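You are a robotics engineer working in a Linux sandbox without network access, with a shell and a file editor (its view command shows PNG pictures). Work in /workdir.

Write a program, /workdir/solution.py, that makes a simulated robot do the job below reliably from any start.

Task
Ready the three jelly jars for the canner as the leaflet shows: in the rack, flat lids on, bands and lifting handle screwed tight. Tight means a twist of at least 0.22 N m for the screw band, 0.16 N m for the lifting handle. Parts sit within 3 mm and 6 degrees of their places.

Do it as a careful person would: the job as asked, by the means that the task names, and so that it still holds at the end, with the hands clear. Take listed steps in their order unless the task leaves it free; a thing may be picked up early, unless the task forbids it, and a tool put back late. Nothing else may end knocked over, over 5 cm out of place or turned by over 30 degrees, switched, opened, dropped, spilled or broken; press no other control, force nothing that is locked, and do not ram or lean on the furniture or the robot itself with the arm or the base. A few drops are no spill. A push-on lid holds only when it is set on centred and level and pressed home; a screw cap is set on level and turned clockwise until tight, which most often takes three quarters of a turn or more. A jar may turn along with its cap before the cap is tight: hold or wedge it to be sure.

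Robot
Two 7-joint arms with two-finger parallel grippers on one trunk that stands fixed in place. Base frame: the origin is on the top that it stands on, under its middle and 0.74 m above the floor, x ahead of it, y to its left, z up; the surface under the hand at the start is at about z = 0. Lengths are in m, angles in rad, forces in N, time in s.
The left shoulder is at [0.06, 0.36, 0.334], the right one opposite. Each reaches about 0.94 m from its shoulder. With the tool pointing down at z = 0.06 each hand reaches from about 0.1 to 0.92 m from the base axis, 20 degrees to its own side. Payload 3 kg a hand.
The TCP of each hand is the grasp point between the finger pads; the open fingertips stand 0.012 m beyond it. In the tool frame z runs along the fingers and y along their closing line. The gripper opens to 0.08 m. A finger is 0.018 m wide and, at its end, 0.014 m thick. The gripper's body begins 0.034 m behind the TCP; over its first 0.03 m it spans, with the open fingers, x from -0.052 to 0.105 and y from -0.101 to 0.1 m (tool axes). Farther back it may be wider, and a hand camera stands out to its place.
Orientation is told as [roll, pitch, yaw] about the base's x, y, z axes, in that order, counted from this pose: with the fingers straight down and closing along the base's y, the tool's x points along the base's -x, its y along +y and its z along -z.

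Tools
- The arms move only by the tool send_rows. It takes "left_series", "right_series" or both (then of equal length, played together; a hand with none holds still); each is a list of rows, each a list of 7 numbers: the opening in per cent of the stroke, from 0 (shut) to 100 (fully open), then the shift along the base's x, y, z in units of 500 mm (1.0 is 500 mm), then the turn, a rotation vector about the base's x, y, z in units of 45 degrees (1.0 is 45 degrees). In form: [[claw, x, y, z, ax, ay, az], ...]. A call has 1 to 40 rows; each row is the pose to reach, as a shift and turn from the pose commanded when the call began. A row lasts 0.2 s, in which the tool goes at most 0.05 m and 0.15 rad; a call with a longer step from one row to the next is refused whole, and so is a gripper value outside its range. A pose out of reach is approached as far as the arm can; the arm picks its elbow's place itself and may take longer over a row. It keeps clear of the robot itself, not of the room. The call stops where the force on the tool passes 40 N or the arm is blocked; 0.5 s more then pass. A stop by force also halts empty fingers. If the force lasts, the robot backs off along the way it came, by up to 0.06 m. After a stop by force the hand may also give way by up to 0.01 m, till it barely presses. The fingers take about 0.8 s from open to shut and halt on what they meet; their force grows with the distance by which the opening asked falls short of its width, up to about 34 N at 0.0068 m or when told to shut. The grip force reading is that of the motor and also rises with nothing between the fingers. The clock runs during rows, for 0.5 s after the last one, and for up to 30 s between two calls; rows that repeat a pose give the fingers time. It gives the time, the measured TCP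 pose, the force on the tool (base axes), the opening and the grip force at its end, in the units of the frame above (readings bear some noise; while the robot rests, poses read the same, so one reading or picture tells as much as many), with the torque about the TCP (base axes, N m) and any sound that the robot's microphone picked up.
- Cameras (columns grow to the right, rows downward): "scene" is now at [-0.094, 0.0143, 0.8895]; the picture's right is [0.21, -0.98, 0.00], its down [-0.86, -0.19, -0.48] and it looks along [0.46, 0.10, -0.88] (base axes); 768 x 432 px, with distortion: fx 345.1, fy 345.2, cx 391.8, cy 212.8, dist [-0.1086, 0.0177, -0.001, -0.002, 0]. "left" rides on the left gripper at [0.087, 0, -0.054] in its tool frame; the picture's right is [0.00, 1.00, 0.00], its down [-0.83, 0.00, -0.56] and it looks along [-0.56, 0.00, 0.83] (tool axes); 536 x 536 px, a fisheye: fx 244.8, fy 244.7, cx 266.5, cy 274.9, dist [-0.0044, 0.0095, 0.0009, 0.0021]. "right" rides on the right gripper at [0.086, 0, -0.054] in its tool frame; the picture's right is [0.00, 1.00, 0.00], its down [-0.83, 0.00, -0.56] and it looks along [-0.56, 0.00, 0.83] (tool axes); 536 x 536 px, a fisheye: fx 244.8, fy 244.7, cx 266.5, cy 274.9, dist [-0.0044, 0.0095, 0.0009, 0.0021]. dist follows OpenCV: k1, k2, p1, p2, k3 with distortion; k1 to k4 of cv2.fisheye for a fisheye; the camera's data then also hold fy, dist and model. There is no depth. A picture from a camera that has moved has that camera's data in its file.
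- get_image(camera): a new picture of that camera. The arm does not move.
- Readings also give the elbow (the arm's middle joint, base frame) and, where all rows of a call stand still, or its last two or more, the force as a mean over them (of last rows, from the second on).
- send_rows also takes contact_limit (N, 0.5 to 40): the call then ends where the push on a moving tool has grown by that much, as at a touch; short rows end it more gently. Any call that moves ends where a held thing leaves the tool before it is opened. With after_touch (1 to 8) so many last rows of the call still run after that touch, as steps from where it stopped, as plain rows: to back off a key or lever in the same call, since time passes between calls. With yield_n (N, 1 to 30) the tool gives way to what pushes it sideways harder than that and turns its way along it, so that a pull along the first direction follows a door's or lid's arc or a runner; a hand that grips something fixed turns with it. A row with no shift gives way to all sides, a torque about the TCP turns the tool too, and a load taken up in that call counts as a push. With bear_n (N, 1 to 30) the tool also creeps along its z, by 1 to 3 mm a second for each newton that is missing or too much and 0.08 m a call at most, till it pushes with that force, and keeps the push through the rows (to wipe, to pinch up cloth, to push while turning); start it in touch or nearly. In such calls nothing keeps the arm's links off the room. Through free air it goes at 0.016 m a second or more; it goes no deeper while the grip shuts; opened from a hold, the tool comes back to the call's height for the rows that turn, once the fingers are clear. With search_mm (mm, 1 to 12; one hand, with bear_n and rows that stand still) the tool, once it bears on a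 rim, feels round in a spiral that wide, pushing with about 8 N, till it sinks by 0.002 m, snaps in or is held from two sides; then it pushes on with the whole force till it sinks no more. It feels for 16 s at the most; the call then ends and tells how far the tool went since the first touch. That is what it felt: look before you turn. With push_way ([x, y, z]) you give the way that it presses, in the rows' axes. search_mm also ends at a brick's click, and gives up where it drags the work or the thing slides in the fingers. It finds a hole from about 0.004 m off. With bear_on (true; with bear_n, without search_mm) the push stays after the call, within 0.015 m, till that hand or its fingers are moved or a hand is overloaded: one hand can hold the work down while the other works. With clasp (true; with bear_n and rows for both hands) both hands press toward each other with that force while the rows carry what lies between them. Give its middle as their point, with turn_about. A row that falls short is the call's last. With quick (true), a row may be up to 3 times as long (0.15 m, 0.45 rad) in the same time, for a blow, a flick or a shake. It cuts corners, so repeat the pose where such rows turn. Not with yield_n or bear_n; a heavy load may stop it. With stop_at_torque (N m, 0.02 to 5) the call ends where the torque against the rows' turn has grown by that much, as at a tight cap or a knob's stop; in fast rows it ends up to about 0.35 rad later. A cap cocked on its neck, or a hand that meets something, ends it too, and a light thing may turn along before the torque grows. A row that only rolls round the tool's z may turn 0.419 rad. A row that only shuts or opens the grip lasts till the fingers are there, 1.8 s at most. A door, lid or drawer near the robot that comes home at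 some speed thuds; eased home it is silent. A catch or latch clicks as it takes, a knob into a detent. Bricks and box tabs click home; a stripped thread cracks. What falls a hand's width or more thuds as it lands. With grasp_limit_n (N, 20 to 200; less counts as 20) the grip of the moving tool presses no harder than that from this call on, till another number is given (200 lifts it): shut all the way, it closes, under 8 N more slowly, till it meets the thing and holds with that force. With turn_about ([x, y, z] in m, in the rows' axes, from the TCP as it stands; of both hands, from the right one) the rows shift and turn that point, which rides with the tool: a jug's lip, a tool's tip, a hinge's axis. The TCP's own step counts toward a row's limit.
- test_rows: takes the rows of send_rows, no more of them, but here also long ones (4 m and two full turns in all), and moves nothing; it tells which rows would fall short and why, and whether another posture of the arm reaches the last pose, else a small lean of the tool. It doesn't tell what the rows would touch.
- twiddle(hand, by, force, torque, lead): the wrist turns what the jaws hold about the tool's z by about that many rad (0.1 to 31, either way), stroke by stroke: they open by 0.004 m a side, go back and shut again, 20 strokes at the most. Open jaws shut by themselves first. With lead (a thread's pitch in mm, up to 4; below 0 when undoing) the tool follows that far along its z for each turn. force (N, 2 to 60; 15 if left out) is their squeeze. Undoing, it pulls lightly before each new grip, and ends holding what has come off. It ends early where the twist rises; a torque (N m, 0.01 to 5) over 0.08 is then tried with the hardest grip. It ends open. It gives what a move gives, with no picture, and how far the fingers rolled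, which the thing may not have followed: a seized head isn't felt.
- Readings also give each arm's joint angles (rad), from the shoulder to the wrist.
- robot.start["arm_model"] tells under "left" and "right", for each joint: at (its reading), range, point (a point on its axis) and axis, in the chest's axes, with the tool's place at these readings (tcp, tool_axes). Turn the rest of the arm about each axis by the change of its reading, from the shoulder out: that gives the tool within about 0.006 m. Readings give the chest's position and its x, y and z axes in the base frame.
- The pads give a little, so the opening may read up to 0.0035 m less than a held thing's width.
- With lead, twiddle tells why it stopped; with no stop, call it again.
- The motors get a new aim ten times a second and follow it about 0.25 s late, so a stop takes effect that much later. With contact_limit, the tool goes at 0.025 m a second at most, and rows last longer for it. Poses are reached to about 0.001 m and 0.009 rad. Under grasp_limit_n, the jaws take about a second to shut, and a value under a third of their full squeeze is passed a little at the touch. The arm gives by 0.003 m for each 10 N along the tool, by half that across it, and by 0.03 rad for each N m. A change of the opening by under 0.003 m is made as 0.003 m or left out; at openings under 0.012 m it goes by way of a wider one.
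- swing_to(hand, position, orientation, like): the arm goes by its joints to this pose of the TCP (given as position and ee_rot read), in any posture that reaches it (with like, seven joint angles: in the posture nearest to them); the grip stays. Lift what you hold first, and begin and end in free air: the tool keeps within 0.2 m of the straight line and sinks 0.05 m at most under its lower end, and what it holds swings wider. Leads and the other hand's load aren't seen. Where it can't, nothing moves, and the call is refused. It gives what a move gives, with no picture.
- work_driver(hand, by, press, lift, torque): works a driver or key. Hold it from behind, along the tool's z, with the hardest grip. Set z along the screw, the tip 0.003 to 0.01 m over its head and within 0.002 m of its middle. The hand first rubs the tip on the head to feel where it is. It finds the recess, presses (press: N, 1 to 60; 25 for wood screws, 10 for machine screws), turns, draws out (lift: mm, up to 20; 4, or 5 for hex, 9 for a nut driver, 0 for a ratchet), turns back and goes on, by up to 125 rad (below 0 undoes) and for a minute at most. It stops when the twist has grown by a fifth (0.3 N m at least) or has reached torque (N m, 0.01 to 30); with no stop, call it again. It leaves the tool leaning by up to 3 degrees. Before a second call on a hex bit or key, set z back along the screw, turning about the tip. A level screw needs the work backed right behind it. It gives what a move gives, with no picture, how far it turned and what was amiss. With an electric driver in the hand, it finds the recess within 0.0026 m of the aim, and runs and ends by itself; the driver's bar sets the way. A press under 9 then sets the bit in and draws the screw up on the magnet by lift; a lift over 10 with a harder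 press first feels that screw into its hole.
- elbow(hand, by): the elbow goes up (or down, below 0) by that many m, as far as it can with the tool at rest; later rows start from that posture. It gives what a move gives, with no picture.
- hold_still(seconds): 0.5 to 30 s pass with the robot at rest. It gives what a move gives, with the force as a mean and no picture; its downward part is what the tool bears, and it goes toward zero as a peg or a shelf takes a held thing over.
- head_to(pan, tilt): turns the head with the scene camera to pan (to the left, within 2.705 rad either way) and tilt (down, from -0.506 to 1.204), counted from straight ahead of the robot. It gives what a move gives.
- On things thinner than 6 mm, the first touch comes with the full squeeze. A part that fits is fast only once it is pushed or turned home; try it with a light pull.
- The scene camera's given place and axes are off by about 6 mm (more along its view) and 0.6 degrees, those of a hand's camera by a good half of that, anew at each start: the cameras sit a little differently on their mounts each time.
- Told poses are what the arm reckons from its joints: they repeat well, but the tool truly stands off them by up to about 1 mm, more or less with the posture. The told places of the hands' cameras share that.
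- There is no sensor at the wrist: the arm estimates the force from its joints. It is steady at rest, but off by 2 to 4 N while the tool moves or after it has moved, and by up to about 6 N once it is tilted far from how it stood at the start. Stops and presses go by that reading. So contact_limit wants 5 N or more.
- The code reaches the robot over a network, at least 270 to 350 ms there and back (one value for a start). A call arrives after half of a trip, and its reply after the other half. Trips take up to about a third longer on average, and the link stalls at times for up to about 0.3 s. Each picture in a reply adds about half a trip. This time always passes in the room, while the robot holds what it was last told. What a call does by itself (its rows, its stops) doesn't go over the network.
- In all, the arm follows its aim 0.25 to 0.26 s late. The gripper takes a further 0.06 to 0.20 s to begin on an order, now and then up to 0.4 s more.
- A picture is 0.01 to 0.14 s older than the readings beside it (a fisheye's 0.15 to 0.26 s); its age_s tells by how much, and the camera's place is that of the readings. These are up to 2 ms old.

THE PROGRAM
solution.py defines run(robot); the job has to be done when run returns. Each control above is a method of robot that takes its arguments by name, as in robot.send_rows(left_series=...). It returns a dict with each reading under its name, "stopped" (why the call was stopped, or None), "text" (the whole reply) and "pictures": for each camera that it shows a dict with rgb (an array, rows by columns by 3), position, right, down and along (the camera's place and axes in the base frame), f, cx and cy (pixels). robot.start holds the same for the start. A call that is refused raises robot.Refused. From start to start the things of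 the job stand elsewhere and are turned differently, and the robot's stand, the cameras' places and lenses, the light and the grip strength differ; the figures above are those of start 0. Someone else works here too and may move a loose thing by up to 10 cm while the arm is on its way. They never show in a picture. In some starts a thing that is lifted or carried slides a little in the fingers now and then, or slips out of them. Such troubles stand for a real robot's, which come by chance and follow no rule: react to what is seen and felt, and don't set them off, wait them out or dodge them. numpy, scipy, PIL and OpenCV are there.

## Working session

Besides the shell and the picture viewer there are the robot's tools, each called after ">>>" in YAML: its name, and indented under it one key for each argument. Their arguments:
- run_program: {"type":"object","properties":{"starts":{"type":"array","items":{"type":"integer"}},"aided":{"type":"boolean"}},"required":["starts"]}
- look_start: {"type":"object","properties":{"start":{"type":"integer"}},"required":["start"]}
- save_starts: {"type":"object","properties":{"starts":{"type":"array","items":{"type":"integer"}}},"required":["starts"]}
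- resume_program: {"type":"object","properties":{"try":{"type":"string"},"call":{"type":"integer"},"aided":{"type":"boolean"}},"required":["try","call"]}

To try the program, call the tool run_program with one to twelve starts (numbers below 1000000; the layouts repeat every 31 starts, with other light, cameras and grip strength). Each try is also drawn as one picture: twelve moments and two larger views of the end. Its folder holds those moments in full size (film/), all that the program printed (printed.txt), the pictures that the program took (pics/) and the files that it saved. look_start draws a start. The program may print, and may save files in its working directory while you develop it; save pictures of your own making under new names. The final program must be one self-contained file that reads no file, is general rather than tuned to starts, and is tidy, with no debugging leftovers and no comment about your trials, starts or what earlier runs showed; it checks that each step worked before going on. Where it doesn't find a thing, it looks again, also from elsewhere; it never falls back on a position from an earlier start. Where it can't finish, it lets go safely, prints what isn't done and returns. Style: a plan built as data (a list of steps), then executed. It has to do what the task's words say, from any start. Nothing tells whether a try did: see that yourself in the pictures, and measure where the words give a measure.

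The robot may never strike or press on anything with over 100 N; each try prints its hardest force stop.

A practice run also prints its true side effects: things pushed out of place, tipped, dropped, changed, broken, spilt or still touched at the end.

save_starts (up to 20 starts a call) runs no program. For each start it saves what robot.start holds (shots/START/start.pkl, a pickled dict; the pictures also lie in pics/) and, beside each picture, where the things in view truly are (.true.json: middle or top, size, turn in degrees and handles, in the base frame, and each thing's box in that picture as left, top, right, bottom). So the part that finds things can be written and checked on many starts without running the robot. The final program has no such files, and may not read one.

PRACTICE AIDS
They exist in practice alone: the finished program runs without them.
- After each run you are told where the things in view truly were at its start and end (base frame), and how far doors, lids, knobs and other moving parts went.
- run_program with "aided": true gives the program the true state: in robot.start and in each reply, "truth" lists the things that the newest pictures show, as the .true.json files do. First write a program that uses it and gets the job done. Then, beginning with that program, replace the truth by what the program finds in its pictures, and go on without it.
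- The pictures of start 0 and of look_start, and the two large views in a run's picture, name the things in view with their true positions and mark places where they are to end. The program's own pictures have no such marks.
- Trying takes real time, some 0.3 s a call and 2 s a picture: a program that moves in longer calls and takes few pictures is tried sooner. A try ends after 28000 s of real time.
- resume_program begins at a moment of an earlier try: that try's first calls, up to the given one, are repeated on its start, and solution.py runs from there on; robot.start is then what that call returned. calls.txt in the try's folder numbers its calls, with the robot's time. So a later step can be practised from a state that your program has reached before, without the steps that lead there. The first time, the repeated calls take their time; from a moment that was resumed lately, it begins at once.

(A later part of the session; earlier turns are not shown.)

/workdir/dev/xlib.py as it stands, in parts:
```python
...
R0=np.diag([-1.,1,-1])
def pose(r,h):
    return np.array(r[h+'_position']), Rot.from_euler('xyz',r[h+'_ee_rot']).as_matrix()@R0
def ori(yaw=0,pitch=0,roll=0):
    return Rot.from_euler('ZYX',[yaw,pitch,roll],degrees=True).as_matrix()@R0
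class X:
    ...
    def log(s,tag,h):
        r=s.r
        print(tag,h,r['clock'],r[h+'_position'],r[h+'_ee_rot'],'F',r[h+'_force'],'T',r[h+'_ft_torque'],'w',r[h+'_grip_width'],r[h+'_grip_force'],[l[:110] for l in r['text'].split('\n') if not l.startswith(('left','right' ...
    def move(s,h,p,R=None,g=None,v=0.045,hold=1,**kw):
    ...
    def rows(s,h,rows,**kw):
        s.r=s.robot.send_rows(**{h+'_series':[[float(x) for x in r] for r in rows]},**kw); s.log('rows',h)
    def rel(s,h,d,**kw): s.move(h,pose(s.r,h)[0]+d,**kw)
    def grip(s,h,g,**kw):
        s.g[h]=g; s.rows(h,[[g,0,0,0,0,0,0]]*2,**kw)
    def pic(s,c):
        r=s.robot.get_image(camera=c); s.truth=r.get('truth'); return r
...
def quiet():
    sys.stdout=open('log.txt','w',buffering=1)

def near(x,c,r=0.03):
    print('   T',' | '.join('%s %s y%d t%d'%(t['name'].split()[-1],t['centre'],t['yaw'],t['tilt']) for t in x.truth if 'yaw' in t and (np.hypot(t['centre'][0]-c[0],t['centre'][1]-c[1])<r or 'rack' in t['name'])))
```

```bash
cd /workdir; D=$(ls -d runs/* | tail -1); echo $D; cat $D/log.txt | grep -v "^left\|^chest\|^head" | cut -c1-260 | sed 's/rack \[0.352, 0.09, 0.013\] y-90 t0 | //' | head -100
```

```text
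runs/006_start0
s right 101.1 [0.4044, 0.0897, 0.0751] [0.0, -0.003, 0.0] F [-1.3, 0.9, 0.7] T [0.09, -0.18, 0.02] w 0.0546 34.8 ['stopped in row 1 (right hand): the force on the tool changed by as much as was asked; the commanded pose now l']
clock: 101.1
right_position: [0.4044, 0.0897, 0.0751]
right_ee_rot: [0.0, -0.003, 0.0]
right_force: [-1.3, 0.9, 0.7]
right_ft_torque: [0.09, -0.18, 0.02]
right_grip_width: 0.0546
right_grip_force: 34.8
right_joint angles: [0.621, 0.499, 0.281, 2.147, -0.271, 0.527, 1.107]
right_elbow: [0.226, -0.2129, 0.574]
right joints allow a turn about the tool's z of: [1.745, -5.236]
stopped in row 1 (right hand): the force on the tool changed by as much as was asked; the commanded pose now lies on the row's line, as far along as the tool got
rows right 104.0 [0.4052, 0.0911, 0.0751] [0.0, -0.005, 0.0] F [-4.5, -5.5, 24.6] T [-0.12, -0.08, -0.03] w 0.0546 34.1 
   T jar [0.405, 0.091, 0.034] y-93 t0 | lid [0.405, 0.091, 0.065] y-89 t0 | band [0.405, 0.091, 0.068] y169 t0
rows right 106.5 [0.4053, 0.091, 0.0746] [0.005, -0.004, -0.387] F [-5.5, -5.2, 25.1] T [0.06, 0.09, -0.19] w 0.0546 33.9 
   T jar [0.405, 0.091, 0.034] y-94 t0 | lid [0.405, 0.091, 0.065] y-89 t0 | band [0.405, 0.091, 0.068] y147 t0
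rows right 109.1 [0.4051, 0.0911, 0.074] [0.005, -0.004, -0.782] F [-3.9, -6.0, 24.0] T [-0.14, 0.1, -0.03] w 0.0546 33.4 
   T jar [0.405, 0.091, 0.034] y-94 t0 | lid [0.405, 0.091, 0.065] y-89 t0 | band [0.405, 0.091, 0.067] y124 t0
rows right 111.6 [0.4051, 0.0911, 0.0736] [0.007, 0.002, -1.171] F [-5.1, -6.1, 24.4] T [-0.14, 0.16, 0.04] w 0.0546 34.0 
   T jar [0.405, 0.091, 0.034] y-94 t0 | lid [0.405, 0.092, 0.065] y-89 t0 | band [0.405, 0.091, 0.067] y102 t0
rows right 114.2 [0.4055, 0.0911, 0.0731] [0.002, 0.007, -1.567] F [-4.9, -4.8, 24.8] T [0.05, -0.05, 0.0] w 0.0546 34.2 
   T jar [0.405, 0.091, 0.034] y-94 t0 | lid [0.405, 0.092, 0.065] y-90 t0 | band [0.405, 0.092, 0.067] y79 t0
rows right 116.3 [0.4054, 0.0908, 0.0728] [0.0, 0.009, -1.867] F [-4.4, -1.9, 24.3] T [0.14, 0.11, -0.08] w 0.0546 34.0 
   T jar [0.405, 0.091, 0.034] y-94 t0 | lid [0.406, 0.091, 0.065] y-90 t0 | band [0.405, 0.091, 0.066] y62 t0
rows right 117.8 [0.4055, 0.0909, 0.0728] [0.0, 0.007, -1.867] F [-5.0, -1.7, 24.7] T [0.2, 0.13, -0.08] w 0.0546 34.3 
   T jar [0.405, 0.091, 0.034] y-94 t0 | lid [0.406, 0.091, 0.065] y-90 t0 | band [0.405, 0.091, 0.066] y62 t0
rows right 119.3 [0.4055, 0.0909, 0.0728] [0.0, 0.007, -1.867] F [-4.9, -1.7, 24.5] T [0.21, 0.12, -0.08] w 0.0546 33.9 
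   T jar [0.405, 0.091, 0.034] y-94 t0 | lid [0.406, 0.091, 0.065] y-90 t0 | band [0.405, 0.091, 0.066] y62 t0
rows right 122.1 [0.4054, 0.0909, 0.0729] [0.0, 0.009, -1.867] F [-1.3, 0.0, 0.5] T [0.1, -0.17, -0.2] w 0.0724 0.0 
rows right 124.4 [0.4041, 0.0898, 0.0636] [0.0, -0.002, 0.89] F [-0.8, -0.1, 0.4] T [0.17, -0.03, -0.13] w 0.0724 0.0 
rows right 126.5 [0.4042, 0.0898, 0.0635] [0.0, -0.002, 0.879] F [-0.5, 0.1, 0.5] T [0.09, -0.02, -0.15] w 0.0546 34.2 
rows right 128.3 [0.4046, 0.09, 0.0634] [0.002, -0.004, 0.879] F [-6.4, -6.8, 23.6] T [0.05, 0.08, -0.15] w 0.0546 33.9 
   T rack [0.353, 0.09, 0.013] y-90 t0 | jar [0.406, 0.092, 0.034] y-94 t0 | lid [0.406, 0.092, 0.065] y-90 t0 | band [0.406, 0.092, 0.066] y62 t0
rows right 130.9 [0.4043, 0.0911, 0.063] [0.002, -0.005, 0.487] F [-7.9, -5.0, 24.8] T [-0.01, -0.14, -0.08] w 0.0546 34.0 
   T rack [0.353, 0.091, 0.013] y-90 t0 | jar [0.406, 0.092, 0.034] y-95 t0 | lid [0.406, 0.092, 0.065] y-90 t0 | band [0.406, 0.092, 0.066] y39 t0
rows right 133.5 [0.4046, 0.0914, 0.0627] [0.003, -0.003, 0.095] F [-7.6, -5.4, 22.2] T [0.12, -0.15, -0.14] w 0.0546 33.7 
   T rack [0.353, 0.091, 0.013] y-90 t0 | jar [0.406, 0.092, 0.034] y-95 t0 | lid [0.406, 0.092, 0.065] y-90 t0 | band [0.406, 0.092, 0.066] y17 t0
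rows right 136.0 [0.4042, 0.092, 0.0621] [0.004, -0.006, -0.295] F [-4.8, -2.0, 25.3] T [-0.13, -0.2, 0.03] w 0.0546 33.9 
   T rack [0.353, 0.091, 0.013] y-90 t0 | jar [0.406, 0.092, 0.034] y-95 t0 | lid [0.406, 0.092, 0.065] y-91 t0 | band [0.406, 0.092, 0.065] y-6 t0
rows right 138.6 [0.4046, 0.0925, 0.0617] [0.006, -0.003, -0.688] F [-4.2, -0.2, 24.7] T [-0.28, -0.01, -0.09] w 0.0546 34.4 
   T rack [0.353, 0.091, 0.013] y-90 t0 | jar [0.406, 0.092, 0.034] y-95 t0 | lid [0.406, 0.092, 0.065] y-91 t0 | band [0.406, 0.092, 0.065] y-28 t0
rows right 141.1 [0.405, 0.0925, 0.0616] [0.009, 0.0, -1.084] F [-0.2, 2.5, 23.8] T [-0.04, 0.08, 0.0] w 0.0546 34.2 
   T rack [0.353, 0.091, 0.013] y-90 t0 | jar [0.406, 0.091, 0.034] y-96 t0 | lid [0.406, 0.091, 0.065] y-91 t0 | band [0.406, 0.091, 0.065] y-51 t0
rows right 143.7 [0.4059, 0.0927, 0.0612] [0.005, 0.003, -1.468] F [-1.7, 1.0, 26.6] T [-0.14, -0.11, -0.18] w 0.0546 34.3 
   T rack [0.353, 0.091, 0.013] y-90 t0 | jar [0.406, 0.091, 0.034] y-96 t0 | lid [0.406, 0.091, 0.065] y-91 t0 | band [0.406, 0.091, 0.065] y-73 t0
rows right 146.2 [0.4064, 0.0926, 0.0608] [0.007, 0.003, -1.864] F [0.6, 0.7, 23.4] T [0.04, -0.05, -0.1] w 0.0546 34.3 
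   T rack [0.353, 0.091, 0.013] y-90 t0 | jar [0.406, 0.091, 0.034] y-96 t0 | lid [0.406, 0.091, 0.065] y-91 t0 | band [0.406, 0.091, 0.064] y-95 t0
rows right 148.8 [0.4062, 0.0928, 0.0609] [0.005, 0.004, -1.864] F [-0.3, -0.2, 1.2] T [0.14, 0.03, -0.03] w 0.0714 0.0 
rows right 151.0 [0.4042, 0.0905, 0.0507] [0.002, 0.004, 0.888] F [0.0, -0.9, 1.5] T [0.04, -0.06, -0.11] w 0.0714 0.0 
rows right 153.2 [0.4042, 0.0904, 0.0506] [0.002, 0.002, 0.879] F [-0.4, -1.1, 1.3] T [0.04, -0.05, -0.12] w 0.0525 33.9 
rows right 155.0 [0.4046, 0.0907, 0.0505] [0.003, -0.002, 0.88] F [-4.4, -5.2, 25.5] T [0.03, -0.02, -0.03] w 0.0525 34.5 
   T rack [0.353, 0.091, 0.013] y-90 t0 | jar [0.406, 0.092, 0.034] y-96 t0 | lid [0.406, 0.092, 0.065] y-91 t0 | band [0.406, 0.092, 0.064] y-95 t0
rows right 157.5 [0.4044, 0.0914, 0.0502] [0.004, -0.009, 0.49] F [-5.3, -3.7, 22.7] T [0.12, -0.3, 0.01] w 0.0525 33.6 
   T rack [0.353, 0.091, 0.013] y-90 t0 | jar [0.406, 0.092, 0.034] y-118 t0 | lid [0.406, 0.092, 0.065] y-113 t0 | band [0.406, 0.092, 0.064] y-118 t0
rows right 160.1 [0.4047, 0.0919, 0.0502] [0.004, -0.009, 0.096] F [-5.1, -3.2, 25.3] T [-0.04, -0.23, -0.01] w 0.0525 34.0 
   T rack [0.353, 0.091, 0.013] y-90 t0 | jar [0.406, 0.092, 0.034] y-141 t0 | lid [0.407, 0.092, 0.065] y-136 t0 | band [0.406, 0.092, 0.064] y-140 t0
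rows right 162.8 [0.4049, 0.0923, 0.0504] [0.003, -0.007, -0.293] F [-4.3, -1.2, 25.4] T [-0.06, -0.18, 0.08] w 0.0525 33.8 
   T rack [0.353, 0.091, 0.013] y-90 t0 | jar [0.406, 0.091, 0.034] y-163 t0 | lid [0.407, 0.091, 0.065] y-158 t0 | band [0.406, 0.091, 0.064] y-162 t0
rows right 165.3 [0.4054, 0.092, 0.0504] [0.005, -0.007, -0.686] F [-1.3, -0.3, 25.3] T [-0.01, 0.03, -0.07] w 0.0525 33.7 
   T rack [0.353, 0.091, 0.013] y-90 t0 | jar [0.406, 0.091, 0.034] y175 t0 | lid [0.407, 0.091, 0.065] y179 t0 | band [0.406, 0.091, 0.064] y175 t0
rows right 167.9 [0.406, 0.0922, 0.0502] [0.005, -0.005, -1.082] F [-1.7, 1.5, 23.7] T [-0.16, -0.02, 0.14] w 0.0525 34.2 
   T rack [0.353, 0.091, 0.013] y-90 t0 | jar [0.406, 0.091, 0.034] y152 t0 | lid [0.406, 0.091, 0.065] y157 t0 | band [0.406, 0.091, 0.064] y152 t0
rows right 170.4 [0.4063, 0.0917, 0.0502] [0.005, -0.005, -1.471] F [1.4, -2.0, 25.9] T [0.03, 0.32, 0.08] w 0.0525 33.5 
   T rack [0.353, 0.091, 0.013] y-90 t0 | jar [0.406, 0.09, 0.034] y130 t0 | lid [0.406, 0.09, 0.065] y134 t0 | band [0.406, 0.09, 0.064] y130 t0
rows right 172.9 [0.4061, 0.0912, 0.0504] [0.005, 0.0, -1.863] F [1.8, -0.7, 25.2] T [-0.08, 0.3, 0.18] w 0.0525 34.0 
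   T rack [0.353, 0.091, 0.013] y-90 t0 | jar [0.405, 0.09, 0.034] y107 t0 | lid [0.405, 0.09, 0.065] y112 t0 | band [0.405, 0.09, 0.064] y108 t0
rows right 175.2 [0.4061, 0.0911, 0.0505] [0.005, 0.0, -1.865] F [0.3, -0.3, 0.5] T [0.09, 0.04, -0.04] w 0.0724 0.1 
rows right 177.5 [0.4039, 0.0902, 0.0397] [0.0, 0.0, 0.892] F [-0.2, 0.1, 1.0] T [0.15, -0.03, -0.07] w 0.0724 0.0 
rows right 179.1 [0.4042, 0.0905, 0.04] [0.0, 0.001, 0.881] F [0.0, 0.3, 1.3] T [0.11, -0.04, -0.06] w 0.0536 34.0 
rows right 181.2 [0.4053, 0.0917, 0.0399] [0.0, -0.001, 0.881] F [-3.7, -2.8, 24.7] T [-0.02, 0.04, -0.07] w 0.0536 34.5 
   T rack [0.353, 0.091, 0.013] y-90 t0 | jar [0.405, 0.092, 0.034] y107 t0 | lid [0.405, 0.092, 0.065] y112 t0 | band [0.405, 0.092, 0.064] y108 t0
rows right 183.7 [0.4057, 0.0918, 0.0399] [0.002, -0.005, 0.492] F [-2.7, -1.2, 23.6] T [-0.01, -0.23, -0.03] w 0.0536 33.4 
   T rack [0.353, 0.091, 0.013] y-90 t0 | jar [0.406, 0.092, 0.034] y85 t0 | lid [0.406, 0.092, 0.065] y90 t0 | band [0.406, 0.092, 0.064] y85 t0
rows right 186.2 [0.4061, 0.0917, 0.0401] [0.002, -0.005, 0.096] F [-2.4, -1.4, 24.0] T [-0.05, -0.01, 0.02] w 0.0536 33.4 
   T rack [0.353, 0.091, 0.013] y-90 t0 | jar [0.406, 0.092, 0.034] y62 t0 | lid [0.406, 0.092, 0.065] y67 t0 | band [0.406, 0.092, 0.064] y63 t0
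rows right 188.8 [0.4061, 0.0918, 0.04] [0.002, -0.006, -0.293] F [-3.5, -1.2, 27.4] T [-0.25, -0.16, 0.2] w 0.0536 33.8 
   T rack [0.353, 0.091, 0.013] y-90 t0 | jar [0.406, 0.092, 0.034] y40 t0 | lid [0.406, 0.092, 0.065] y45 t0 | band [0.406, 0.092, 0.064] y40 t0
rows right 191.3 [0.4064, 0.0915, 0.04] [0.003, -0.007, -0.684] F [-0.2, -1.3, 27.8] T [-0.09, 0.13, 0.03] w 0.0536 34.0 
   T rack [0.353, 0.091, 0.013] y-90 t0 | jar [0.407, 0.091, 0.034] y18 t0 | lid [0.407, 0.092, 0.065] y23 t0 | band [0.407, 0.091, 0.064] y18 t0
rows right 193.9 [0.4065, 0.0912, 0.04] [0.003, -0.003, -1.085] F [-0.2, -1.0, 25.9] T [-0.16, 0.1, -0.13] w 0.0536 34.1 
   T rack [0.354, 0.091, 0.013] y-90 t0 | jar [0.407, 0.091, 0.034] y-5 t0 | lid [0.407, 0.091, 0.065] y0 t0 | band [0.407, 0.091, 0.064] y-5 t0
rows right 196.4 [0.4065, 0.0915, 0.04] [0.004, -0.002, -1.473] F [0.3, -0.5, 25.2] T [-0.26, 0.08, 0.12] w 0.0536 34.0 
   T rack [0.354, 0.091, 0.013] y-90 t0 | jar [0.407, 0.091, 0.034] y-27 t0 | lid [0.407, 0.091, 0.065] y-23 t0 | band [0.406, 0.091, 0.064] y-27 t0
rows right 199.2 [0.407, 0.0914, 0.0397] [0.004, 0.002, -1.867] F [1.1, -2.0, 25.4] T [0.01, 0.16, 0.01] w 0.0536 33.9 
   T rack [0.353, 0.091, 0.013] y-90 t0 | jar [0.406, 0.091, 0.034] y-50 t0 | lid [0.407, 0.091, 0.065] y-45 t0 | band [0.406, 0.091, 0.064] y-50 t0
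```

```bash
cd /workdir; grep -n " 14[68]\.\| 151" runs/006_start0/calls.txt; cat > solution.py <<'E'
import sys; sys.path.insert(0,'/workdir/dev')
from xlib import *
def run(robot):
    quiet()
    x=X(robot); x.g['right']=90
    c=[0.4055,0.091]
    x.rel('right',[0,0,0.02]); 
    x.move('right',[*c,0.072],ori(50)); x.move('right',[*c,0.072],ori(50))
    for i in range(3):
        x.r=robot.hold_still(seconds=1); x.log('hold','right')
    print(x.r['text'][-300:])
    def turn(a,n,g,**kw):
        x.rows('right',[[g,0,0,0,0,0,-a*(i+1)/n/(np.pi/4)] for i in range(n)],**kw)
    print('free air')
    for t in (0.03,0.06,0.1,0.15):
        print(t); turn(0.2,10,90,stop_at_torque=t)
    x.move('right',[*c,0.072],ori(50)); x.grip('right',0)
    x.rows('right',[[0,0,0,0,0,0,0]]*8,bear_n=30); x.pic('right'); near(x,c)
    for t in (0.1,0.15,0.2,0.25,0.3,0.4):
        print('thr',t)
        turn(-0.02,2,0,bear_n=30)
        turn(0.2,10,0,bear_n=30,stop_at_torque=t)
        x.r=robot.hold_still(seconds=1); x.log('hold','right')
        x.pic('right'); near(x,c)
E
```

```text
105:105 146.2 s send_rows
106:106 146.6 s get_image
107:107 148.8 s send_rows
108:108 151.0 s send_rows
```

>>> resume_program:
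  try: "006_start0"
  call: 107
  aided: true

```text
start 0: the program ran to its end; ended at 218 s after 38 calls; force stops 0; side effects: cj band3 is still touched; picture: runs/007_start0/film.png
truly, at the start (base frame, m): canning rack middle [0.352, 0.09, 0.013], turned -90.0 degrees; currant jelly jar middle [0.192, 0.352, 0.031], turned -110.0 degrees; flat lid middle [0.26, -0.117, 0.029], turned -89.0 degrees; currant jelly jar middle [0.323, 0.295, 0.043], turned -170.0 degrees; flat lid middle [0.348, -0.116, 0.029], turned -89.0 degrees; currant jelly jar middle [0.419, 0.275, 0.043], turned -93.0 degrees; flat lid middle [0.436, -0.114, 0.029], turned -89.0 degrees; lifting handle middle [0.497, 0.271, 0.072], turned -93.0 degrees; screw band middle [0.224, -0.202, 0.02], turned -104.0 degrees; screw band middle [0.321, -0.21, 0.02], turned 9.0 degrees; screw band middle [0.473, -0.187, 0.02], turned 169.0 degrees; yellow t-shirt middle [0.537, -0.385, 0.006], its own corners (two of the hem, then the upper outer ends) [[0.371, -0.509, 0.002], [0.703, -0.509, 0.002], [0.605, -0.406, 0.005], [0.468, -0.401, 0.005]], the middle of its top edge [0.537, -0.485, 0.006], 51% lying open; canning leaflet middle [0.638, 0.119, 0.133], turned -91.0 degrees; lid board middle [0.349, -0.159, 0.014], turned -89.0 degrees; jar board middle [0.367, 0.278, 0.02], turned -93.0 degrees
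truly, at the end (base frame, m): canning rack middle [0.355, 0.092, 0.013], turned -90.0 degrees; currant jelly jar middle [0.192, 0.352, 0.031], turned -110.0 degrees; flat lid middle [0.26, -0.117, 0.029], turned -89.0 degrees; currant jelly jar middle [0.33, 0.046, 0.034], turned -169.0 degrees; flat lid middle [0.33, 0.046, 0.065], turned -88.0 degrees; currant jelly jar middle [0.408, 0.094, 0.034], turned -95.0 degrees; flat lid middle [0.408, 0.093, 0.065], turned -91.0 degrees; lifting handle middle [0.497, 0.271, 0.072], turned -93.0 degrees; screw band middle [0.321, -0.21, 0.02], turned 9.0 degrees; screw band middle [0.408, 0.094, 0.063], turned -157.0 degrees; jar board middle [0.367, 0.278, 0.02], turned -93.0 degrees; canning leaflet middle [0.638, 0.119, 0.133], turned -91.0 degrees; lid board middle [0.349, -0.159, 0.014], turned -89.0 degrees
```

```bash
cd /workdir; D=$(ls -d runs/* | tail -1); echo $D; cat $D/log.txt | grep -v "^left\|^chest\|^head" | cut -c1-260 | sed 's/rack \[0.353, 0.091, 0.013\] y-90 t0 | //' | head -100
```

```text
runs/007_start0
move right 149.8 [0.4062, 0.0928, 0.061] [0.005, 0.004, -1.864] F [-0.3, -0.2, 1.2] T [0.14, 0.03, -0.03] w 0.0714 0.1 
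move right 154.9 [0.4052, 0.0902, 0.0718] [0.002, -0.002, 0.871] F [0.0, 0.3, 0.8] T [0.13, -0.04, 0.11] w 0.0714 0.1 
move right 156.1 [0.4059, 0.0916, 0.0715] [0.002, -0.002, 0.869] F [-0.1, 0.0, 0.9] T [0.13, -0.08, 0.02] w 0.0714 0.1 
hold right 158.0 [0.4059, 0.0916, 0.0716] [0.002, -0.002, 0.869] F [-0.1, 0.0, 0.9] T [0.13, -0.08, 0.03] w 0.0714 0.1 
hold right 159.8 [0.4059, 0.0916, 0.0716] [0.002, -0.002, 0.869] F [-0.1, 0.0, 0.9] T [0.13, -0.07, 0.02] w 0.0714 0.0 
hold right 161.6 [0.4059, 0.0916, 0.0716] [0.002, -0.002, 0.869] F [-0.2, 0.0, 0.9] T [0.14, -0.09, 0.02] w 0.0714 0.0 
09, 0.02]
right_grip_width: 0.0714
right_grip_force: 0.0
right_joint angles: [1.691, 0.677, -0.757, 2.094, 0.77, 0.668, -0.463]
right_elbow: [0.087, -0.11, 0.5429]
free air
0.03
rows right 164.5 [0.4057, 0.0915, 0.0716] [-0.002, -0.002, 0.674] F [0.1, -0.3, 1.4] T [0.08, -0.14, -0.11] w 0.0714 0.1 
0.06
rows right 165.8 [0.4058, 0.0914, 0.0715] [-0.002, -0.002, 0.652] F [0.2, -0.5, 1.2] T [0.15, -0.1, -0.06] w 0.0714 0.0 ['stopped in row 3 (right hand): the torque grew by the amount asked; the commanded pose is now the measured one']
0.1
rows right 167.9 [0.4063, 0.091, 0.0714] [-0.002, -0.002, 0.552] F [-0.3, 0.5, 0.9] T [0.03, -0.15, 0.1] w 0.0714 0.1 ['stopped in row 6 (right hand): the torque grew by the amount asked; the commanded pose is now the measured one']
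0.15
rows right 170.7 [0.4061, 0.091, 0.0713] [-0.002, -0.002, 0.351] F [0.8, -0.9, 0.5] T [0.34, 0.0, -0.04] w 0.0714 0.0 
move right 172.6 [0.4057, 0.0913, 0.0723] [-0.002, 0.0, 0.874] F [0.7, -0.5, 0.5] T [0.17, 0.08, 0.02] w 0.0714 0.0 
rows right 174.7 [0.4057, 0.0913, 0.0721] [-0.003, 0.0, 0.873] F [0.7, -0.4, 0.6] T [0.17, 0.07, 0.02] w 0.0546 33.6 
rows right 177.1 [0.4068, 0.092, 0.0701] [0.005, -0.007, 0.873] F [-6.3, -6.6, 29.2] T [0.33, 0.3, -0.13] w 0.0546 34.4 
   T jar [0.406, 0.092, 0.034] y-96 t1 | lid [0.407, 0.092, 0.065] y-91 t1 | band [0.407, 0.092, 0.064] y-96 t1
thr 0.1
rows right 178.8 [0.4067, 0.0921, 0.07] [0.003, -0.009, 0.89] F [-5.1, -6.3, 30.5] T [0.32, 0.22, -0.1] w 0.0542 33.3 
rows right 182.1 [0.4068, 0.0921, 0.0699] [0.003, -0.005, 0.696] F [-5.7, -6.7, 30.2] T [0.05, 0.09, -0.02] w 0.0542 34.0 
hold right 183.9 [0.4069, 0.0922, 0.0698] [0.004, -0.007, 0.696] F [-4.8, -5.6, 28.2] T [0.04, -0.01, -0.08] w 0.0542 33.6 
   T jar [0.406, 0.092, 0.034] y-96 t0 | lid [0.407, 0.092, 0.065] y-91 t0 | band [0.407, 0.092, 0.064] y-106 t0
thr 0.15
rows right 185.6 [0.407, 0.0922, 0.0699] [0.005, -0.006, 0.716] F [-6.7, -4.6, 29.0] T [-0.18, -0.2, -0.2] w 0.0542 34.5 
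rows right 189.0 [0.407, 0.0921, 0.0699] [0.002, -0.007, 0.531] F [-2.9, -0.2, 2.9] T [-0.07, -0.27, 0.1] w 0.0542 34.2 ['stopped in row 10 (right hand): the torque grew by the amount asked; the commanded pose is now the measured on']
hold right 190.8 [0.4069, 0.0922, 0.0699] [0.002, -0.007, 0.531] F [-2.1, -0.1, 2.0] T [-0.06, -0.29, 0.09] w 0.0542 33.9 
   T rack [0.354, 0.091, 0.013] y-90 t0 | jar [0.406, 0.092, 0.034] y-95 t0 | lid [0.407, 0.092, 0.065] y-90 t0 | band [0.407, 0.092, 0.064] y-116 t0
thr 0.2
rows right 192.5 [0.4073, 0.0923, 0.0697] [0.004, -0.003, 0.552] F [-8.1, -7.3, 26.8] T [-0.11, -0.17, -0.06] w 0.0542 34.2 
rows right 195.3 [0.4076, 0.0927, 0.0696] [0.003, -0.009, 0.356] F [-6.9, -8.1, 30.4] T [-0.31, 0.13, 0.0] w 0.0542 33.4 
hold right 197.2 [0.4076, 0.0928, 0.0696] [0.001, -0.01, 0.356] F [-6.5, -7.6, 30.9] T [-0.33, 0.03, 0.02] w 0.0542 34.3 
   T rack [0.354, 0.092, 0.013] y-90 t0 | jar [0.407, 0.093, 0.034] y-95 t0 | lid [0.408, 0.093, 0.065] y-90 t0 | band [0.407, 0.093, 0.064] y-126 t0
thr 0.25
rows right 198.9 [0.4076, 0.0929, 0.0696] [0.002, -0.011, 0.366] F [-6.2, -7.7, 30.5] T [-0.34, 0.11, -0.11] w 0.0542 34.1 
rows right 201.8 [0.4078, 0.093, 0.0695] [0.0, -0.01, 0.175] F [-5.9, -8.5, 27.8] T [0.18, 0.03, -0.1] w 0.0542 34.1 
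hold right 203.6 [0.4079, 0.0931, 0.0695] [0.0, -0.01, 0.175] F [-5.3, -7.3, 26.9] T [0.1, -0.1, -0.1] w 0.0542 34.2 
   T rack [0.354, 0.092, 0.013] y-90 t0 | jar [0.407, 0.093, 0.034] y-95 t0 | lid [0.408, 0.093, 0.065] y-90 t0 | band [0.407, 0.093, 0.064] y-136 t0
thr 0.3
rows right 205.3 [0.408, 0.0931, 0.0696] [0.002, -0.009, 0.19] F [-6.7, -6.5, 29.1] T [0.0, -0.22, -0.22] w 0.0542 33.7 
rows right 208.2 [0.4079, 0.0932, 0.0694] [0.0, -0.01, -0.011] F [-5.8, -7.9, 29.7] T [-0.21, 0.13, -0.15] w 0.0542 33.6 
hold right 210.0 [0.4081, 0.0934, 0.0693] [0.0, -0.012, -0.011] F [-5.5, -7.4, 29.5] T [-0.21, 0.13, -0.15] w 0.0542 34.2 
   T rack [0.355, 0.092, 0.013] y-90 t0 | jar [0.407, 0.093, 0.034] y-95 t0 | lid [0.408, 0.093, 0.065] y-91 t0 | band [0.407, 0.094, 0.064] y-147 t0
thr 0.4
rows right 211.7 [0.4082, 0.0934, 0.0693] [0.001, -0.01, 0.011] F [-5.8, -5.2, 29.2] T [-0.13, -0.04, -0.23] w 0.0542 33.8 
rows right 215.0 [0.4083, 0.0932, 0.0691] [0.003, -0.01, -0.188] F [-5.1, -4.3, 30.9] T [-0.39, 0.32, -0.07] w 0.0542 33.5 
hold right 216.8 [0.4083, 0.0933, 0.0691] [0.002, -0.01, -0.19] F [-4.8, -4.0, 30.5] T [-0.35, 0.31, -0.09] w 0.0542 34.1 
   T rack [0.355, 0.092, 0.013] y-90 t0 | jar [0.408, 0.094, 0.034] y-95 t0 | lid [0.408, 0.093, 0.065] y-91 t0 | band [0.408, 0.094, 0.063] y-157 t0
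```

```bash
cd /workdir; tail -2 runs/007_start0/calls.txt; cat > solution.py <<'E'
import sys; sys.path.insert(0,'/workdir/dev')
from xlib import *
def run(robot):
    quiet()
    x=X(robot); x.g['right']=0
    c=[0.408,0.094]
    def turn(a,n,g,**kw):
        x.rows('right',[[g,0,0,0,0,0,-a*(i+1)/n/(np.pi/4)] for i in range(n)],**kw)
    for i in range(8):
        turn(0.2,5,0,bear_n=30)
        x.pic('right'); near(x,c)
    x.grip('right',90)
    x.rel('right',[0,0,0.02]); 
    x.move('right',[*c,0.071],ori(50)); x.move('right',[*c,0.071],ori(50)); x.grip('right',0)
    x.rows('right',[[0,0,0,0,0,0,0]]*8,bear_n=30); x.pic('right'); near(x,c)
    for i in range(10):
        turn(0.2,5,0,bear_n=30)
        x.pic('right'); near(x,c)
E
```

```text
144 216.8 s hold_still
145 217.2 s get_image
```

>>> resume_program:
  try: "007_start0"
  call: 145
  aided: true

```text
start 0: the program ran to its end; ended at 274 s after 43 calls; force stops 0; side effects: cj band3 is still touched; picture: runs/008_start0/film.png
truly, at the start (base frame, m): canning rack middle [0.352, 0.09, 0.013], turned -90.0 degrees; currant jelly jar middle [0.192, 0.352, 0.031], turned -110.0 degrees; flat lid middle [0.26, -0.117, 0.029], turned -89.0 degrees; currant jelly jar middle [0.323, 0.295, 0.043], turned -170.0 degrees; flat lid middle [0.348, -0.116, 0.029], turned -89.0 degrees; currant jelly jar middle [0.419, 0.275, 0.043], turned -93.0 degrees; flat lid middle [0.436, -0.114, 0.029], turned -89.0 degrees; lifting handle middle [0.497, 0.271, 0.072], turned -93.0 degrees; screw band middle [0.224, -0.202, 0.02], turned -104.0 degrees; screw band middle [0.321, -0.21, 0.02], turned 9.0 degrees; screw band middle [0.473, -0.187, 0.02], turned 169.0 degrees; yellow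 t-shirt middle [0.537, -0.385, 0.006], its own corners (two of the hem, then the upper outer ends) [[0.371, -0.509, 0.002], [0.703, -0.509, 0.002], [0.605, -0.406, 0.005], [0.468, -0.401, 0.005]], the middle of its top edge [0.537, -0.485, 0.006], 51% lying open; canning leaflet middle [0.638, 0.119, 0.133], turned -91.0 degrees; lid board middle [0.349, -0.159, 0.014], turned -89.0 degrees; jar board middle [0.367, 0.278, 0.02], turned -93.0 degrees
truly, at the end (base frame, m): canning rack middle [0.356, 0.095, 0.013], turned -90.0 degrees; currant jelly jar middle [0.192, 0.352, 0.031], turned -110.0 degrees; flat lid middle [0.26, -0.117, 0.029], turned -89.0 degrees; currant jelly jar middle [0.331, 0.049, 0.034], turned -169.0 degrees; flat lid middle [0.331, 0.049, 0.065], turned -88.0 degrees; currant jelly jar middle [0.409, 0.096, 0.034], turned -167.0 degrees; flat lid middle [0.409, 0.096, 0.065], turned -162.0 degrees; lifting handle middle [0.497, 0.271, 0.072], turned -93.0 degrees; screw band middle [0.224, -0.202, 0.02], turned -104.0 degrees; screw band middle [0.321, -0.21, 0.02], turned 9.0 degrees; screw band middle [0.409, 0.096, 0.062], turned -6.0 degrees; jar board middle [0.367, 0.278, 0.02], turned -93.0 degrees; canning leaflet middle [0.638, 0.119, 0.133], turned -91.0 degrees; lid board middle [0.349, -0.159, 0.014], turned -89.0 degrees
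```

```bash
cd /workdir; D=$(ls -d runs/* | tail -1); echo $D; cat $D/log.txt | grep -v "^left\|^chest\|^head" | cut -c1-260 | sed 's/rack [^|]* y-90 t0 | //; s/| lid[^|]*//' | head -100
```

```text
runs/008_start0
rows right 219.3 [0.4083, 0.0934, 0.0689] [0.002, -0.01, -0.386] F [-5.2, -4.9, 30.2] T [-0.46, 0.12, -0.1] w 0.0542 34.0 
   T jar [0.408, 0.094, 0.034] y-95 t0 | band [0.408, 0.094, 0.063] y-168 t0
rows right 221.7 [0.4083, 0.0933, 0.0687] [0.002, -0.009, -0.586] F [-6.7, -3.9, 30.6] T [-0.29, -0.02, -0.1] w 0.0542 33.8 
   T jar [0.408, 0.094, 0.034] y-95 t0 | band [0.408, 0.094, 0.063] y-180 t0
rows right 224.0 [0.4083, 0.0934, 0.0686] [0.0, -0.008, -0.787] F [-5.1, -5.3, 29.6] T [-0.02, -0.03, 0.08] w 0.0542 33.7 
   T jar [0.408, 0.094, 0.034] y-95 t0 | band [0.408, 0.094, 0.063] y169 t0
rows right 226.3 [0.4085, 0.0933, 0.0684] [0.0, -0.009, -0.986] F [-5.8, -5.0, 30.1] T [0.03, 0.38, 0.03] w 0.0542 33.9 
   T jar [0.408, 0.094, 0.034] y-95 t0 | band [0.408, 0.094, 0.063] y158 t0
rows right 228.7 [0.4084, 0.0933, 0.0682] [0.0, -0.009, -1.187] F [-5.3, -5.0, 29.3] T [-0.12, -0.08, -0.06] w 0.0542 34.2 
   T rack [0.355, 0.093, 0.013] y-89 t0 | jar [0.408, 0.094, 0.034] y-96 t0 | band [0.408, 0.094, 0.063] y146 t0
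rows right 231.0 [0.4084, 0.0933, 0.0681] [0.0, -0.009, -1.386] F [-6.5, -4.3, 30.1] T [-0.12, 0.19, -0.05] w 0.0542 33.3 
   T rack [0.355, 0.093, 0.013] y-89 t0 | jar [0.408, 0.094, 0.034] y-96 t0 | band [0.408, 0.094, 0.062] y135 t0
rows right 233.4 [0.4084, 0.0934, 0.0679] [0.0, -0.007, -1.59] F [-6.2, -4.5, 30.4] T [-0.09, 0.03, -0.03] w 0.0542 34.2 
   T rack [0.355, 0.093, 0.013] y-89 t0 | jar [0.408, 0.094, 0.034] y-96 t0 | band [0.408, 0.094, 0.062] y123 t0
rows right 235.8 [0.4082, 0.0935, 0.0678] [0.0, -0.007, -1.789] F [-6.2, -4.5, 29.7] T [-0.24, 0.02, 0.01] w 0.0542 33.5 
   T rack [0.355, 0.093, 0.013] y-89 t0 | jar [0.408, 0.094, 0.034] y-96 t0 | band [0.408, 0.094, 0.062] y112 t0
rows right 238.2 [0.4082, 0.0937, 0.0678] [0.002, -0.005, -1.789] F [-0.9, -0.2, 0.3] T [0.0, -0.13, -0.06] w 0.0724 0.2 
move right 239.5 [0.4071, 0.0923, 0.076] [0.0, -0.005, -1.789] F [-0.2, -0.7, 0.3] T [0.17, 0.05, -0.27] w 0.0724 0.1 
move right 244.5 [0.4078, 0.0942, 0.0711] [0.004, -0.003, 0.876] F [0.5, -0.7, 0.4] T [0.2, 0.06, -0.08] w 0.0724 0.1 
move right 245.8 [0.4082, 0.0934, 0.071] [-0.002, 0.0, 0.868] F [-0.2, -0.6, 0.6] T [0.06, 0.06, -0.13] w 0.0724 0.1 
rows right 247.7 [0.4081, 0.0935, 0.0711] [-0.002, 0.0, 0.868] F [-0.3, -0.5, 0.7] T [0.07, 0.07, -0.15] w 0.0549 33.7 
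rows right 250.1 [0.4094, 0.0957, 0.0671] [0.01, -0.009, 0.867] F [-3.9, -3.3, 30.3] T [0.16, 0.2, -0.12] w 0.0546 33.2 
   T rack [0.355, 0.093, 0.013] y-89 t0 | jar [0.408, 0.095, 0.034] y-95 t0 | band [0.408, 0.095, 0.062] y109 t0
rows right 252.4 [0.4097, 0.0956, 0.067] [0.01, -0.009, 0.668] F [-3.5, -4.5, 30.4] T [0.27, 0.26, -0.07] w 0.0546 33.5 
   T rack [0.356, 0.093, 0.013] y-89 t0 | jar [0.408, 0.095, 0.034] y-95 t0 | band [0.408, 0.095, 0.062] y98 t0
rows right 254.7 [0.41, 0.0957, 0.0669] [0.012, -0.007, 0.47] F [-3.9, -3.8, 29.6] T [0.32, 0.21, 0.18] w 0.0546 32.9 
   T rack [0.356, 0.093, 0.013] y-89 t0 | jar [0.408, 0.095, 0.034] y-95 t0 | band [0.408, 0.095, 0.062] y86 t0
rows right 257.0 [0.4103, 0.0956, 0.0668] [0.012, -0.003, 0.272] F [-2.4, -6.3, 30.1] T [0.4, -0.01, -0.13] w 0.0546 32.7 
   T rack [0.356, 0.093, 0.013] y-89 t0 | jar [0.408, 0.095, 0.034] y-95 t1 | band [0.408, 0.095, 0.062] y74 t1
rows right 259.4 [0.4097, 0.0953, 0.0666] [0.014, 0.0, 0.08] F [-4.1, -8.2, 30.6] T [0.48, 0.08, 0.12] w 0.0546 32.3 
   T rack [0.356, 0.093, 0.013] y-89 t0 | jar [0.408, 0.095, 0.034] y-99 t1 | band [0.408, 0.095, 0.062] y63 t1
rows right 261.7 [0.4105, 0.0949, 0.0664] [0.016, 0.002, -0.124] F [-3.7, -7.4, 29.0] T [0.18, -0.24, 0.09] w 0.0546 32.8 
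   T rack [0.356, 0.093, 0.013] y-89 t0 | jar [0.408, 0.095, 0.034] y-110 t1 | band [0.408, 0.095, 0.062] y52 t1
rows right 264.1 [0.4097, 0.0945, 0.0664] [0.014, -0.003, -0.321] F [-4.4, -6.6, 28.8] T [0.22, -0.15, 0.11] w 0.0546 32.8 
   T rack [0.356, 0.094, 0.013] y-89 t0 | jar [0.408, 0.095, 0.034] y-121 t0 | band [0.408, 0.095, 0.062] y40 t0
rows right 266.4 [0.4102, 0.0943, 0.0664] [0.012, 0.002, -0.527] F [-4.8, -7.5, 30.9] T [0.3, -0.15, 0.12] w 0.0546 33.2 
   T jar [0.408, 0.095, 0.034] y-133 t1 | band [0.408, 0.096, 0.062] y28 t1
rows right 268.7 [0.4098, 0.0943, 0.0664] [0.012, 0.0, -0.728] F [-3.9, -7.1, 27.0] T [0.18, -0.17, 0.16] w 0.0546 32.4 
   T jar [0.408, 0.096, 0.034] y-144 t1 | band [0.408, 0.096, 0.062] y17 t1
rows right 271.0 [0.4095, 0.0941, 0.0664] [0.014, 0.002, -0.923] F [-6.2, -8.1, 31.6] T [0.31, -0.56, 0.09] w 0.0546 33.2 
   T jar [0.408, 0.096, 0.034] y-155 t1 | band [0.408, 0.096, 0.062] y6 t1
rows right 273.4 [0.41, 0.0942, 0.0664] [0.012, 0.005, -1.124] F [-4.6, -7.3, 27.2] T [0.36, -0.46, 0.2] w 0.0546 33.0 
   T jar [0.409, 0.096, 0.034] y-166 t1 | band [0.409, 0.096, 0.062] y-6 t1
```

```bash
cd /workdir; tail -1 runs/008_start0/calls.txt; cat > solution.py <<'E'
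import sys; sys.path.insert(0,'/workdir/dev')
from xlib import *
def run(robot):
    quiet()
    x=X(robot); x.g['right']=0
    c=[0.4085,0.095]
    def turn(a,n,g,**kw):
        z=pose(x.r,'right')[1][:,2]
        x.rows('right',[[g,0,0,0,*(z*a*(i+1)/n/(np.pi/4))] for i in range(n)],**kw)
    x.grip('right',90)
    x.rel('right',[0,0,0.03]); 
    x.move('right',[*c,0.069],ori(100)); x.move('right',[*c,0.069],ori(100)); x.grip('right',0)
    x.rows('right',[[0,0,0,0,0,0,0]]*8,bear_n=20); x.pic('right'); near(x,c)
    for i in range(6):
        print('tilt',i+1)
        x.rows('right',[[0,0,0,0,0,-0.025*(k+1)/3/(np.pi/4),0] for k in range(3)],bear_n=20,turn_about=[0,0,-0.055])
        turn(0.06,3,0,bear_n=20)
        turn(0.06,3,0,bear_n=20)
        x.pic('right'); near(x,c)
    x.grip('right',90); x.pic('right'); near(x,c)
E
```

```text
188 273.7 s get_image
```

>>> resume_program:
  try: "008_start0"
  call: 188
  aided: true

```text
start 0: the program ran to its end; ended at 320 s after 33 calls; force stops 0; side effects: none; picture: runs/009_start0/film.png
truly, at the start (base frame, m): canning rack middle [0.352, 0.09, 0.013], turned -90.0 degrees; currant jelly jar middle [0.192, 0.352, 0.031], turned -110.0 degrees; flat lid middle [0.26, -0.117, 0.029], turned -89.0 degrees; currant jelly jar middle [0.323, 0.295, 0.043], turned -170.0 degrees; flat lid middle [0.348, -0.116, 0.029], turned -89.0 degrees; currant jelly jar middle [0.419, 0.275, 0.043], turned -93.0 degrees; flat lid middle [0.436, -0.114, 0.029], turned -89.0 degrees; lifting handle middle [0.497, 0.271, 0.072], turned -93.0 degrees; screw band middle [0.224, -0.202, 0.02], turned -104.0 degrees; screw band middle [0.321, -0.21, 0.02], turned 9.0 degrees; screw band middle [0.473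, -0.187, 0.02], turned 169.0 degrees; yellow t-shirt middle [0.537, -0.385, 0.006], its own corners (two of the hem, then the upper outer ends) [[0.371, -0.509, 0.002], [0.703, -0.509, 0.002], [0.605, -0.406, 0.005], [0.468, -0.401, 0.005]], the middle of its top edge [0.537, -0.485, 0.006], 51% lying open; canning leaflet middle [0.638, 0.119, 0.133], turned -91.0 degrees; lid board middle [0.349, -0.159, 0.014], turned -89.0 degrees; jar board middle [0.367, 0.278, 0.02], turned -93.0 degrees
truly, at the end (base frame, m): canning rack middle [0.356, 0.095, 0.013], turned -90.0 degrees; currant jelly jar middle [0.192, 0.352, 0.031], turned -110.0 degrees; flat lid middle [0.26, -0.117, 0.029], turned -89.0 degrees; currant jelly jar middle [0.331, 0.049, 0.034], turned -169.0 degrees; flat lid middle [0.331, 0.049, 0.065], turned -88.0 degrees; currant jelly jar middle [0.408, 0.094, 0.034], turned 156.0 degrees; flat lid middle [0.408, 0.095, 0.065], turned 161.0 degrees; lifting handle middle [0.497, 0.271, 0.072], turned -93.0 degrees; screw band middle [0.321, -0.21, 0.02], turned 9.0 degrees; screw band middle [0.408, 0.094, 0.062], turned -43.0 degrees; jar board middle [0.367, 0.278, 0.02], turned -93.0 degrees; canning leaflet middle [0.638, 0.119, 0.133], turned -91.0 degrees; lid board middle [0.349, -0.159, 0.014], turned -89.0 degrees
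```

```bash
cd /workdir; D=$(ls -d runs/* | tail -1); echo $D; cat $D/log.txt | grep -v "^left\|^chest\|^head" | cut -c1-260 | sed 's/| lid[^|]*//' | head -100
```

```text
runs/009_start0
rows right 276.2 [0.4098, 0.0945, 0.0666] [0.014, 0.005, -1.126] F [-1.3, -0.8, 2.3] T [0.27, -0.23, -0.13] w 0.0717 0.3 
move right 277.5 [0.408, 0.0937, 0.0849] [-0.003, 0.001, -1.131] F [-0.3, -0.2, 0.8] T [0.15, -0.02, -0.04] w 0.0717 0.0 
move right 282.7 [0.4086, 0.0949, 0.0696] [0.002, 0.002, 1.747] F [-0.2, 0.1, 1.3] T [0.16, -0.05, 0.06] w 0.0717 0.0 
move right 283.9 [0.4083, 0.0949, 0.0685] [0.002, 0.002, 1.745] F [-0.2, 0.2, 1.2] T [0.1, 0.08, 0.06] w 0.0717 0.0 
rows right 285.6 [0.4083, 0.095, 0.0686] [0.002, 0.002, 1.745] F [-0.2, 0.2, 1.2] T [0.11, 0.08, 0.04] w 0.0549 33.7 
rows right 288.0 [0.4091, 0.0961, 0.0678] [-0.002, -0.007, 1.74] F [-3.7, -3.4, 20.1] T [0.0, -0.07, -0.07] w 0.0546 33.3 
   T rack [0.356, 0.095, 0.013] y-90 t0 | jar [0.409, 0.096, 0.034] y-166 t0 | band [0.409, 0.096, 0.061] y-5 t0
tilt 1
rows right 289.9 [0.4088, 0.0962, 0.0675] [-0.016, -0.003, 1.74] F [-0.3, -2.4, 19.9] T [-0.25, 0.4, 0.04] w 0.0546 34.0 
rows right 291.4 [0.4085, 0.0965, 0.0672] [-0.016, 0.0, 1.687] F [-1.5, -3.9, 20.7] T [-0.2, 0.28, 0.18] w 0.0546 33.7 
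rows right 292.8 [0.4082, 0.0964, 0.0673] [-0.021, -0.003, 1.628] F [-0.4, -1.8, 20.7] T [0.05, 0.32, 0.0] w 0.0546 33.1 
   T rack [0.356, 0.095, 0.013] y-90 t0 | jar [0.409, 0.096, 0.034] y-171 t0 | band [0.408, 0.097, 0.062] y-11 t0
tilt 2
rows right 294.7 [0.4072, 0.0966, 0.0677] [-0.037, 0.0, 1.625] F [-1.4, -2.2, 19.5] T [0.02, 0.41, -0.12] w 0.0546 32.9 
rows right 296.2 [0.4067, 0.0969, 0.0679] [-0.042, -0.004, 1.569] F [-1.1, -2.8, 20.1] T [0.07, 0.43, 0.11] w 0.0546 33.0 
rows right 297.6 [0.4071, 0.0964, 0.0677] [-0.035, -0.007, 1.504] F [-1.1, -1.9, 18.4] T [-0.09, 0.35, -0.01] w 0.0546 33.8 
   T rack [0.356, 0.095, 0.013] y-90 t0 | jar [0.408, 0.096, 0.034] y-178 t1 | band [0.407, 0.097, 0.062] y-18 t1
tilt 3
rows right 299.5 [0.4054, 0.0967, 0.0683] [-0.063, -0.01, 1.503] F [-0.7, -1.8, 19.0] T [0.05, 0.46, -0.01] w 0.0546 33.0 
rows right 300.9 [0.4056, 0.0969, 0.0682] [-0.057, -0.009, 1.445] F [-1.7, -3.5, 19.2] T [0.25, 0.3, 0.06] w 0.0546 33.6 
rows right 302.4 [0.4063, 0.0965, 0.0671] [-0.061, -0.016, 1.388] F [1.0, -1.9, 17.9] T [0.22, 0.25, 0.04] w 0.0546 33.5 
   T rack [0.356, 0.095, 0.013] y-90 t0 | jar [0.407, 0.096, 0.034] y176 t1 | band [0.407, 0.096, 0.062] y-23 t1
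tilt 4
rows right 304.4 [0.4054, 0.0969, 0.0669] [-0.08, -0.023, 1.384] F [0.2, -2.5, 20.8] T [0.21, 0.42, -0.09] w 0.0546 33.6 
rows right 305.8 [0.406, 0.0965, 0.0665] [-0.093, -0.024, 1.33] F [3.9, -1.8, 17.6] T [0.19, -0.14, -0.01] w 0.0549 33.5 
rows right 307.2 [0.4066, 0.0963, 0.0656] [-0.091, -0.031, 1.264] F [1.8, -4.3, 20.8] T [0.09, -0.05, 0.08] w 0.0549 34.1 
   T rack [0.356, 0.095, 0.013] y-90 t0 | jar [0.407, 0.095, 0.034] y170 t1 | band [0.407, 0.095, 0.062] y-29 t1
tilt 5
rows right 309.1 [0.4058, 0.0962, 0.066] [-0.11, -0.044, 1.26] F [4.5, -1.6, 20.4] T [0.16, -0.15, -0.02] w 0.0549 34.5 
rows right 310.6 [0.4059, 0.0964, 0.0658] [-0.114, -0.045, 1.206] F [5.3, -2.0, 19.7] T [0.02, -0.2, 0.04] w 0.0549 33.6 
rows right 312.0 [0.4061, 0.0966, 0.0657] [-0.108, -0.051, 1.149] F [4.8, -2.3, 20.2] T [0.12, -0.06, 0.2] w 0.0549 34.0 
   T rack [0.356, 0.095, 0.013] y-90 t0 | jar [0.407, 0.096, 0.034] y163 t1 | band [0.406, 0.096, 0.062] y-36 t1
tilt 6
rows right 313.9 [0.4048, 0.0968, 0.0662] [-0.131, -0.063, 1.147] F [4.8, -0.8, 20.4] T [0.05, -0.03, 0.07] w 0.0549 33.9 
rows right 315.3 [0.405, 0.0966, 0.0661] [-0.131, -0.072, 1.091] F [5.6, -1.6, 22.5] T [-0.05, 0.11, 0.0] w 0.0549 34.1 
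rows right 316.7 [0.4056, 0.0963, 0.066] [-0.126, -0.077, 1.032] F [6.2, -2.4, 22.2] T [0.0, 0.04, -0.08] w 0.0549 33.9 
   T rack [0.356, 0.095, 0.013] y-90 t0 | jar [0.406, 0.095, 0.035] y156 t2 | band [0.405, 0.096, 0.062] y-43 t2
rows right 319.1 [0.4053, 0.0964, 0.066] [-0.124, -0.075, 1.03] F [-0.4, -0.1, 1.1] T [0.15, -0.06, -0.14] w 0.0721 0.0 
   T rack [0.356, 0.095, 0.013] y-90 t0 | jar [0.408, 0.094, 0.034] y156 t0 | band [0.408, 0.094, 0.062] y-43 t0
```

```bash
cd /workdir; tail -1 runs/009_start0/calls.txt; cat > solution.py <<'E'
import sys; sys.path.insert(0,'/workdir/dev')
from xlib import *
def run(robot):
    quiet()
    x=X(robot); x.g['right']=90
    c=[0.408,0.094]
    def turn(a,n,g,**kw):
        z=pose(x.r,'right')[1][:,2]
        x.rows('right',[[g,0,0,0,*(z*a*(i+1)/n/(np.pi/4))] for i in range(n)],**kw)
    x.rel('right',[0,0,0.03]); 
    x.move('right',[*c,0.068],ori(30)); x.move('right',[*c,0.068],ori(30)); x.grip('right',0)
    x.rel('right',[0,0,0.1]); c=[0.36,0.0]; x.move('right',[*c,0.3],ori(30)); x.pic('right'); near(x,c)
    RL=np.array([[0,0,-1],[1,0,0],[0,-1,0]],float).T
    e=Rot.from_matrix(RL@R0.T).as_euler('xyz')
    x.r=robot.swing_to(hand='left',position=[0.36,0.12,0.25],orientation=[float(v) for v in e]); x.log('swing','left'); print(x.r['left_joint angles'])
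    x.move('left',[0.36,0.002,0.25],RL,g=100); x.grip('left',0); x.pic('left'); near(x,c)
    for i in range(16):
        turn(-0.05 if i<6 else 0.05,2,0)
        print('      L',x.r['left_ft_torque'],x.r['left_ee_rot']); x.pic('left'); near(x,c)
    for i in range(14):
        turn(0.05,2,0)
        print('      L',x.r['left_ft_torque'],x.r['left_ee_rot']); x.pic('left'); near(x,c)
E
```

```text
221 319.5 s get_image
```

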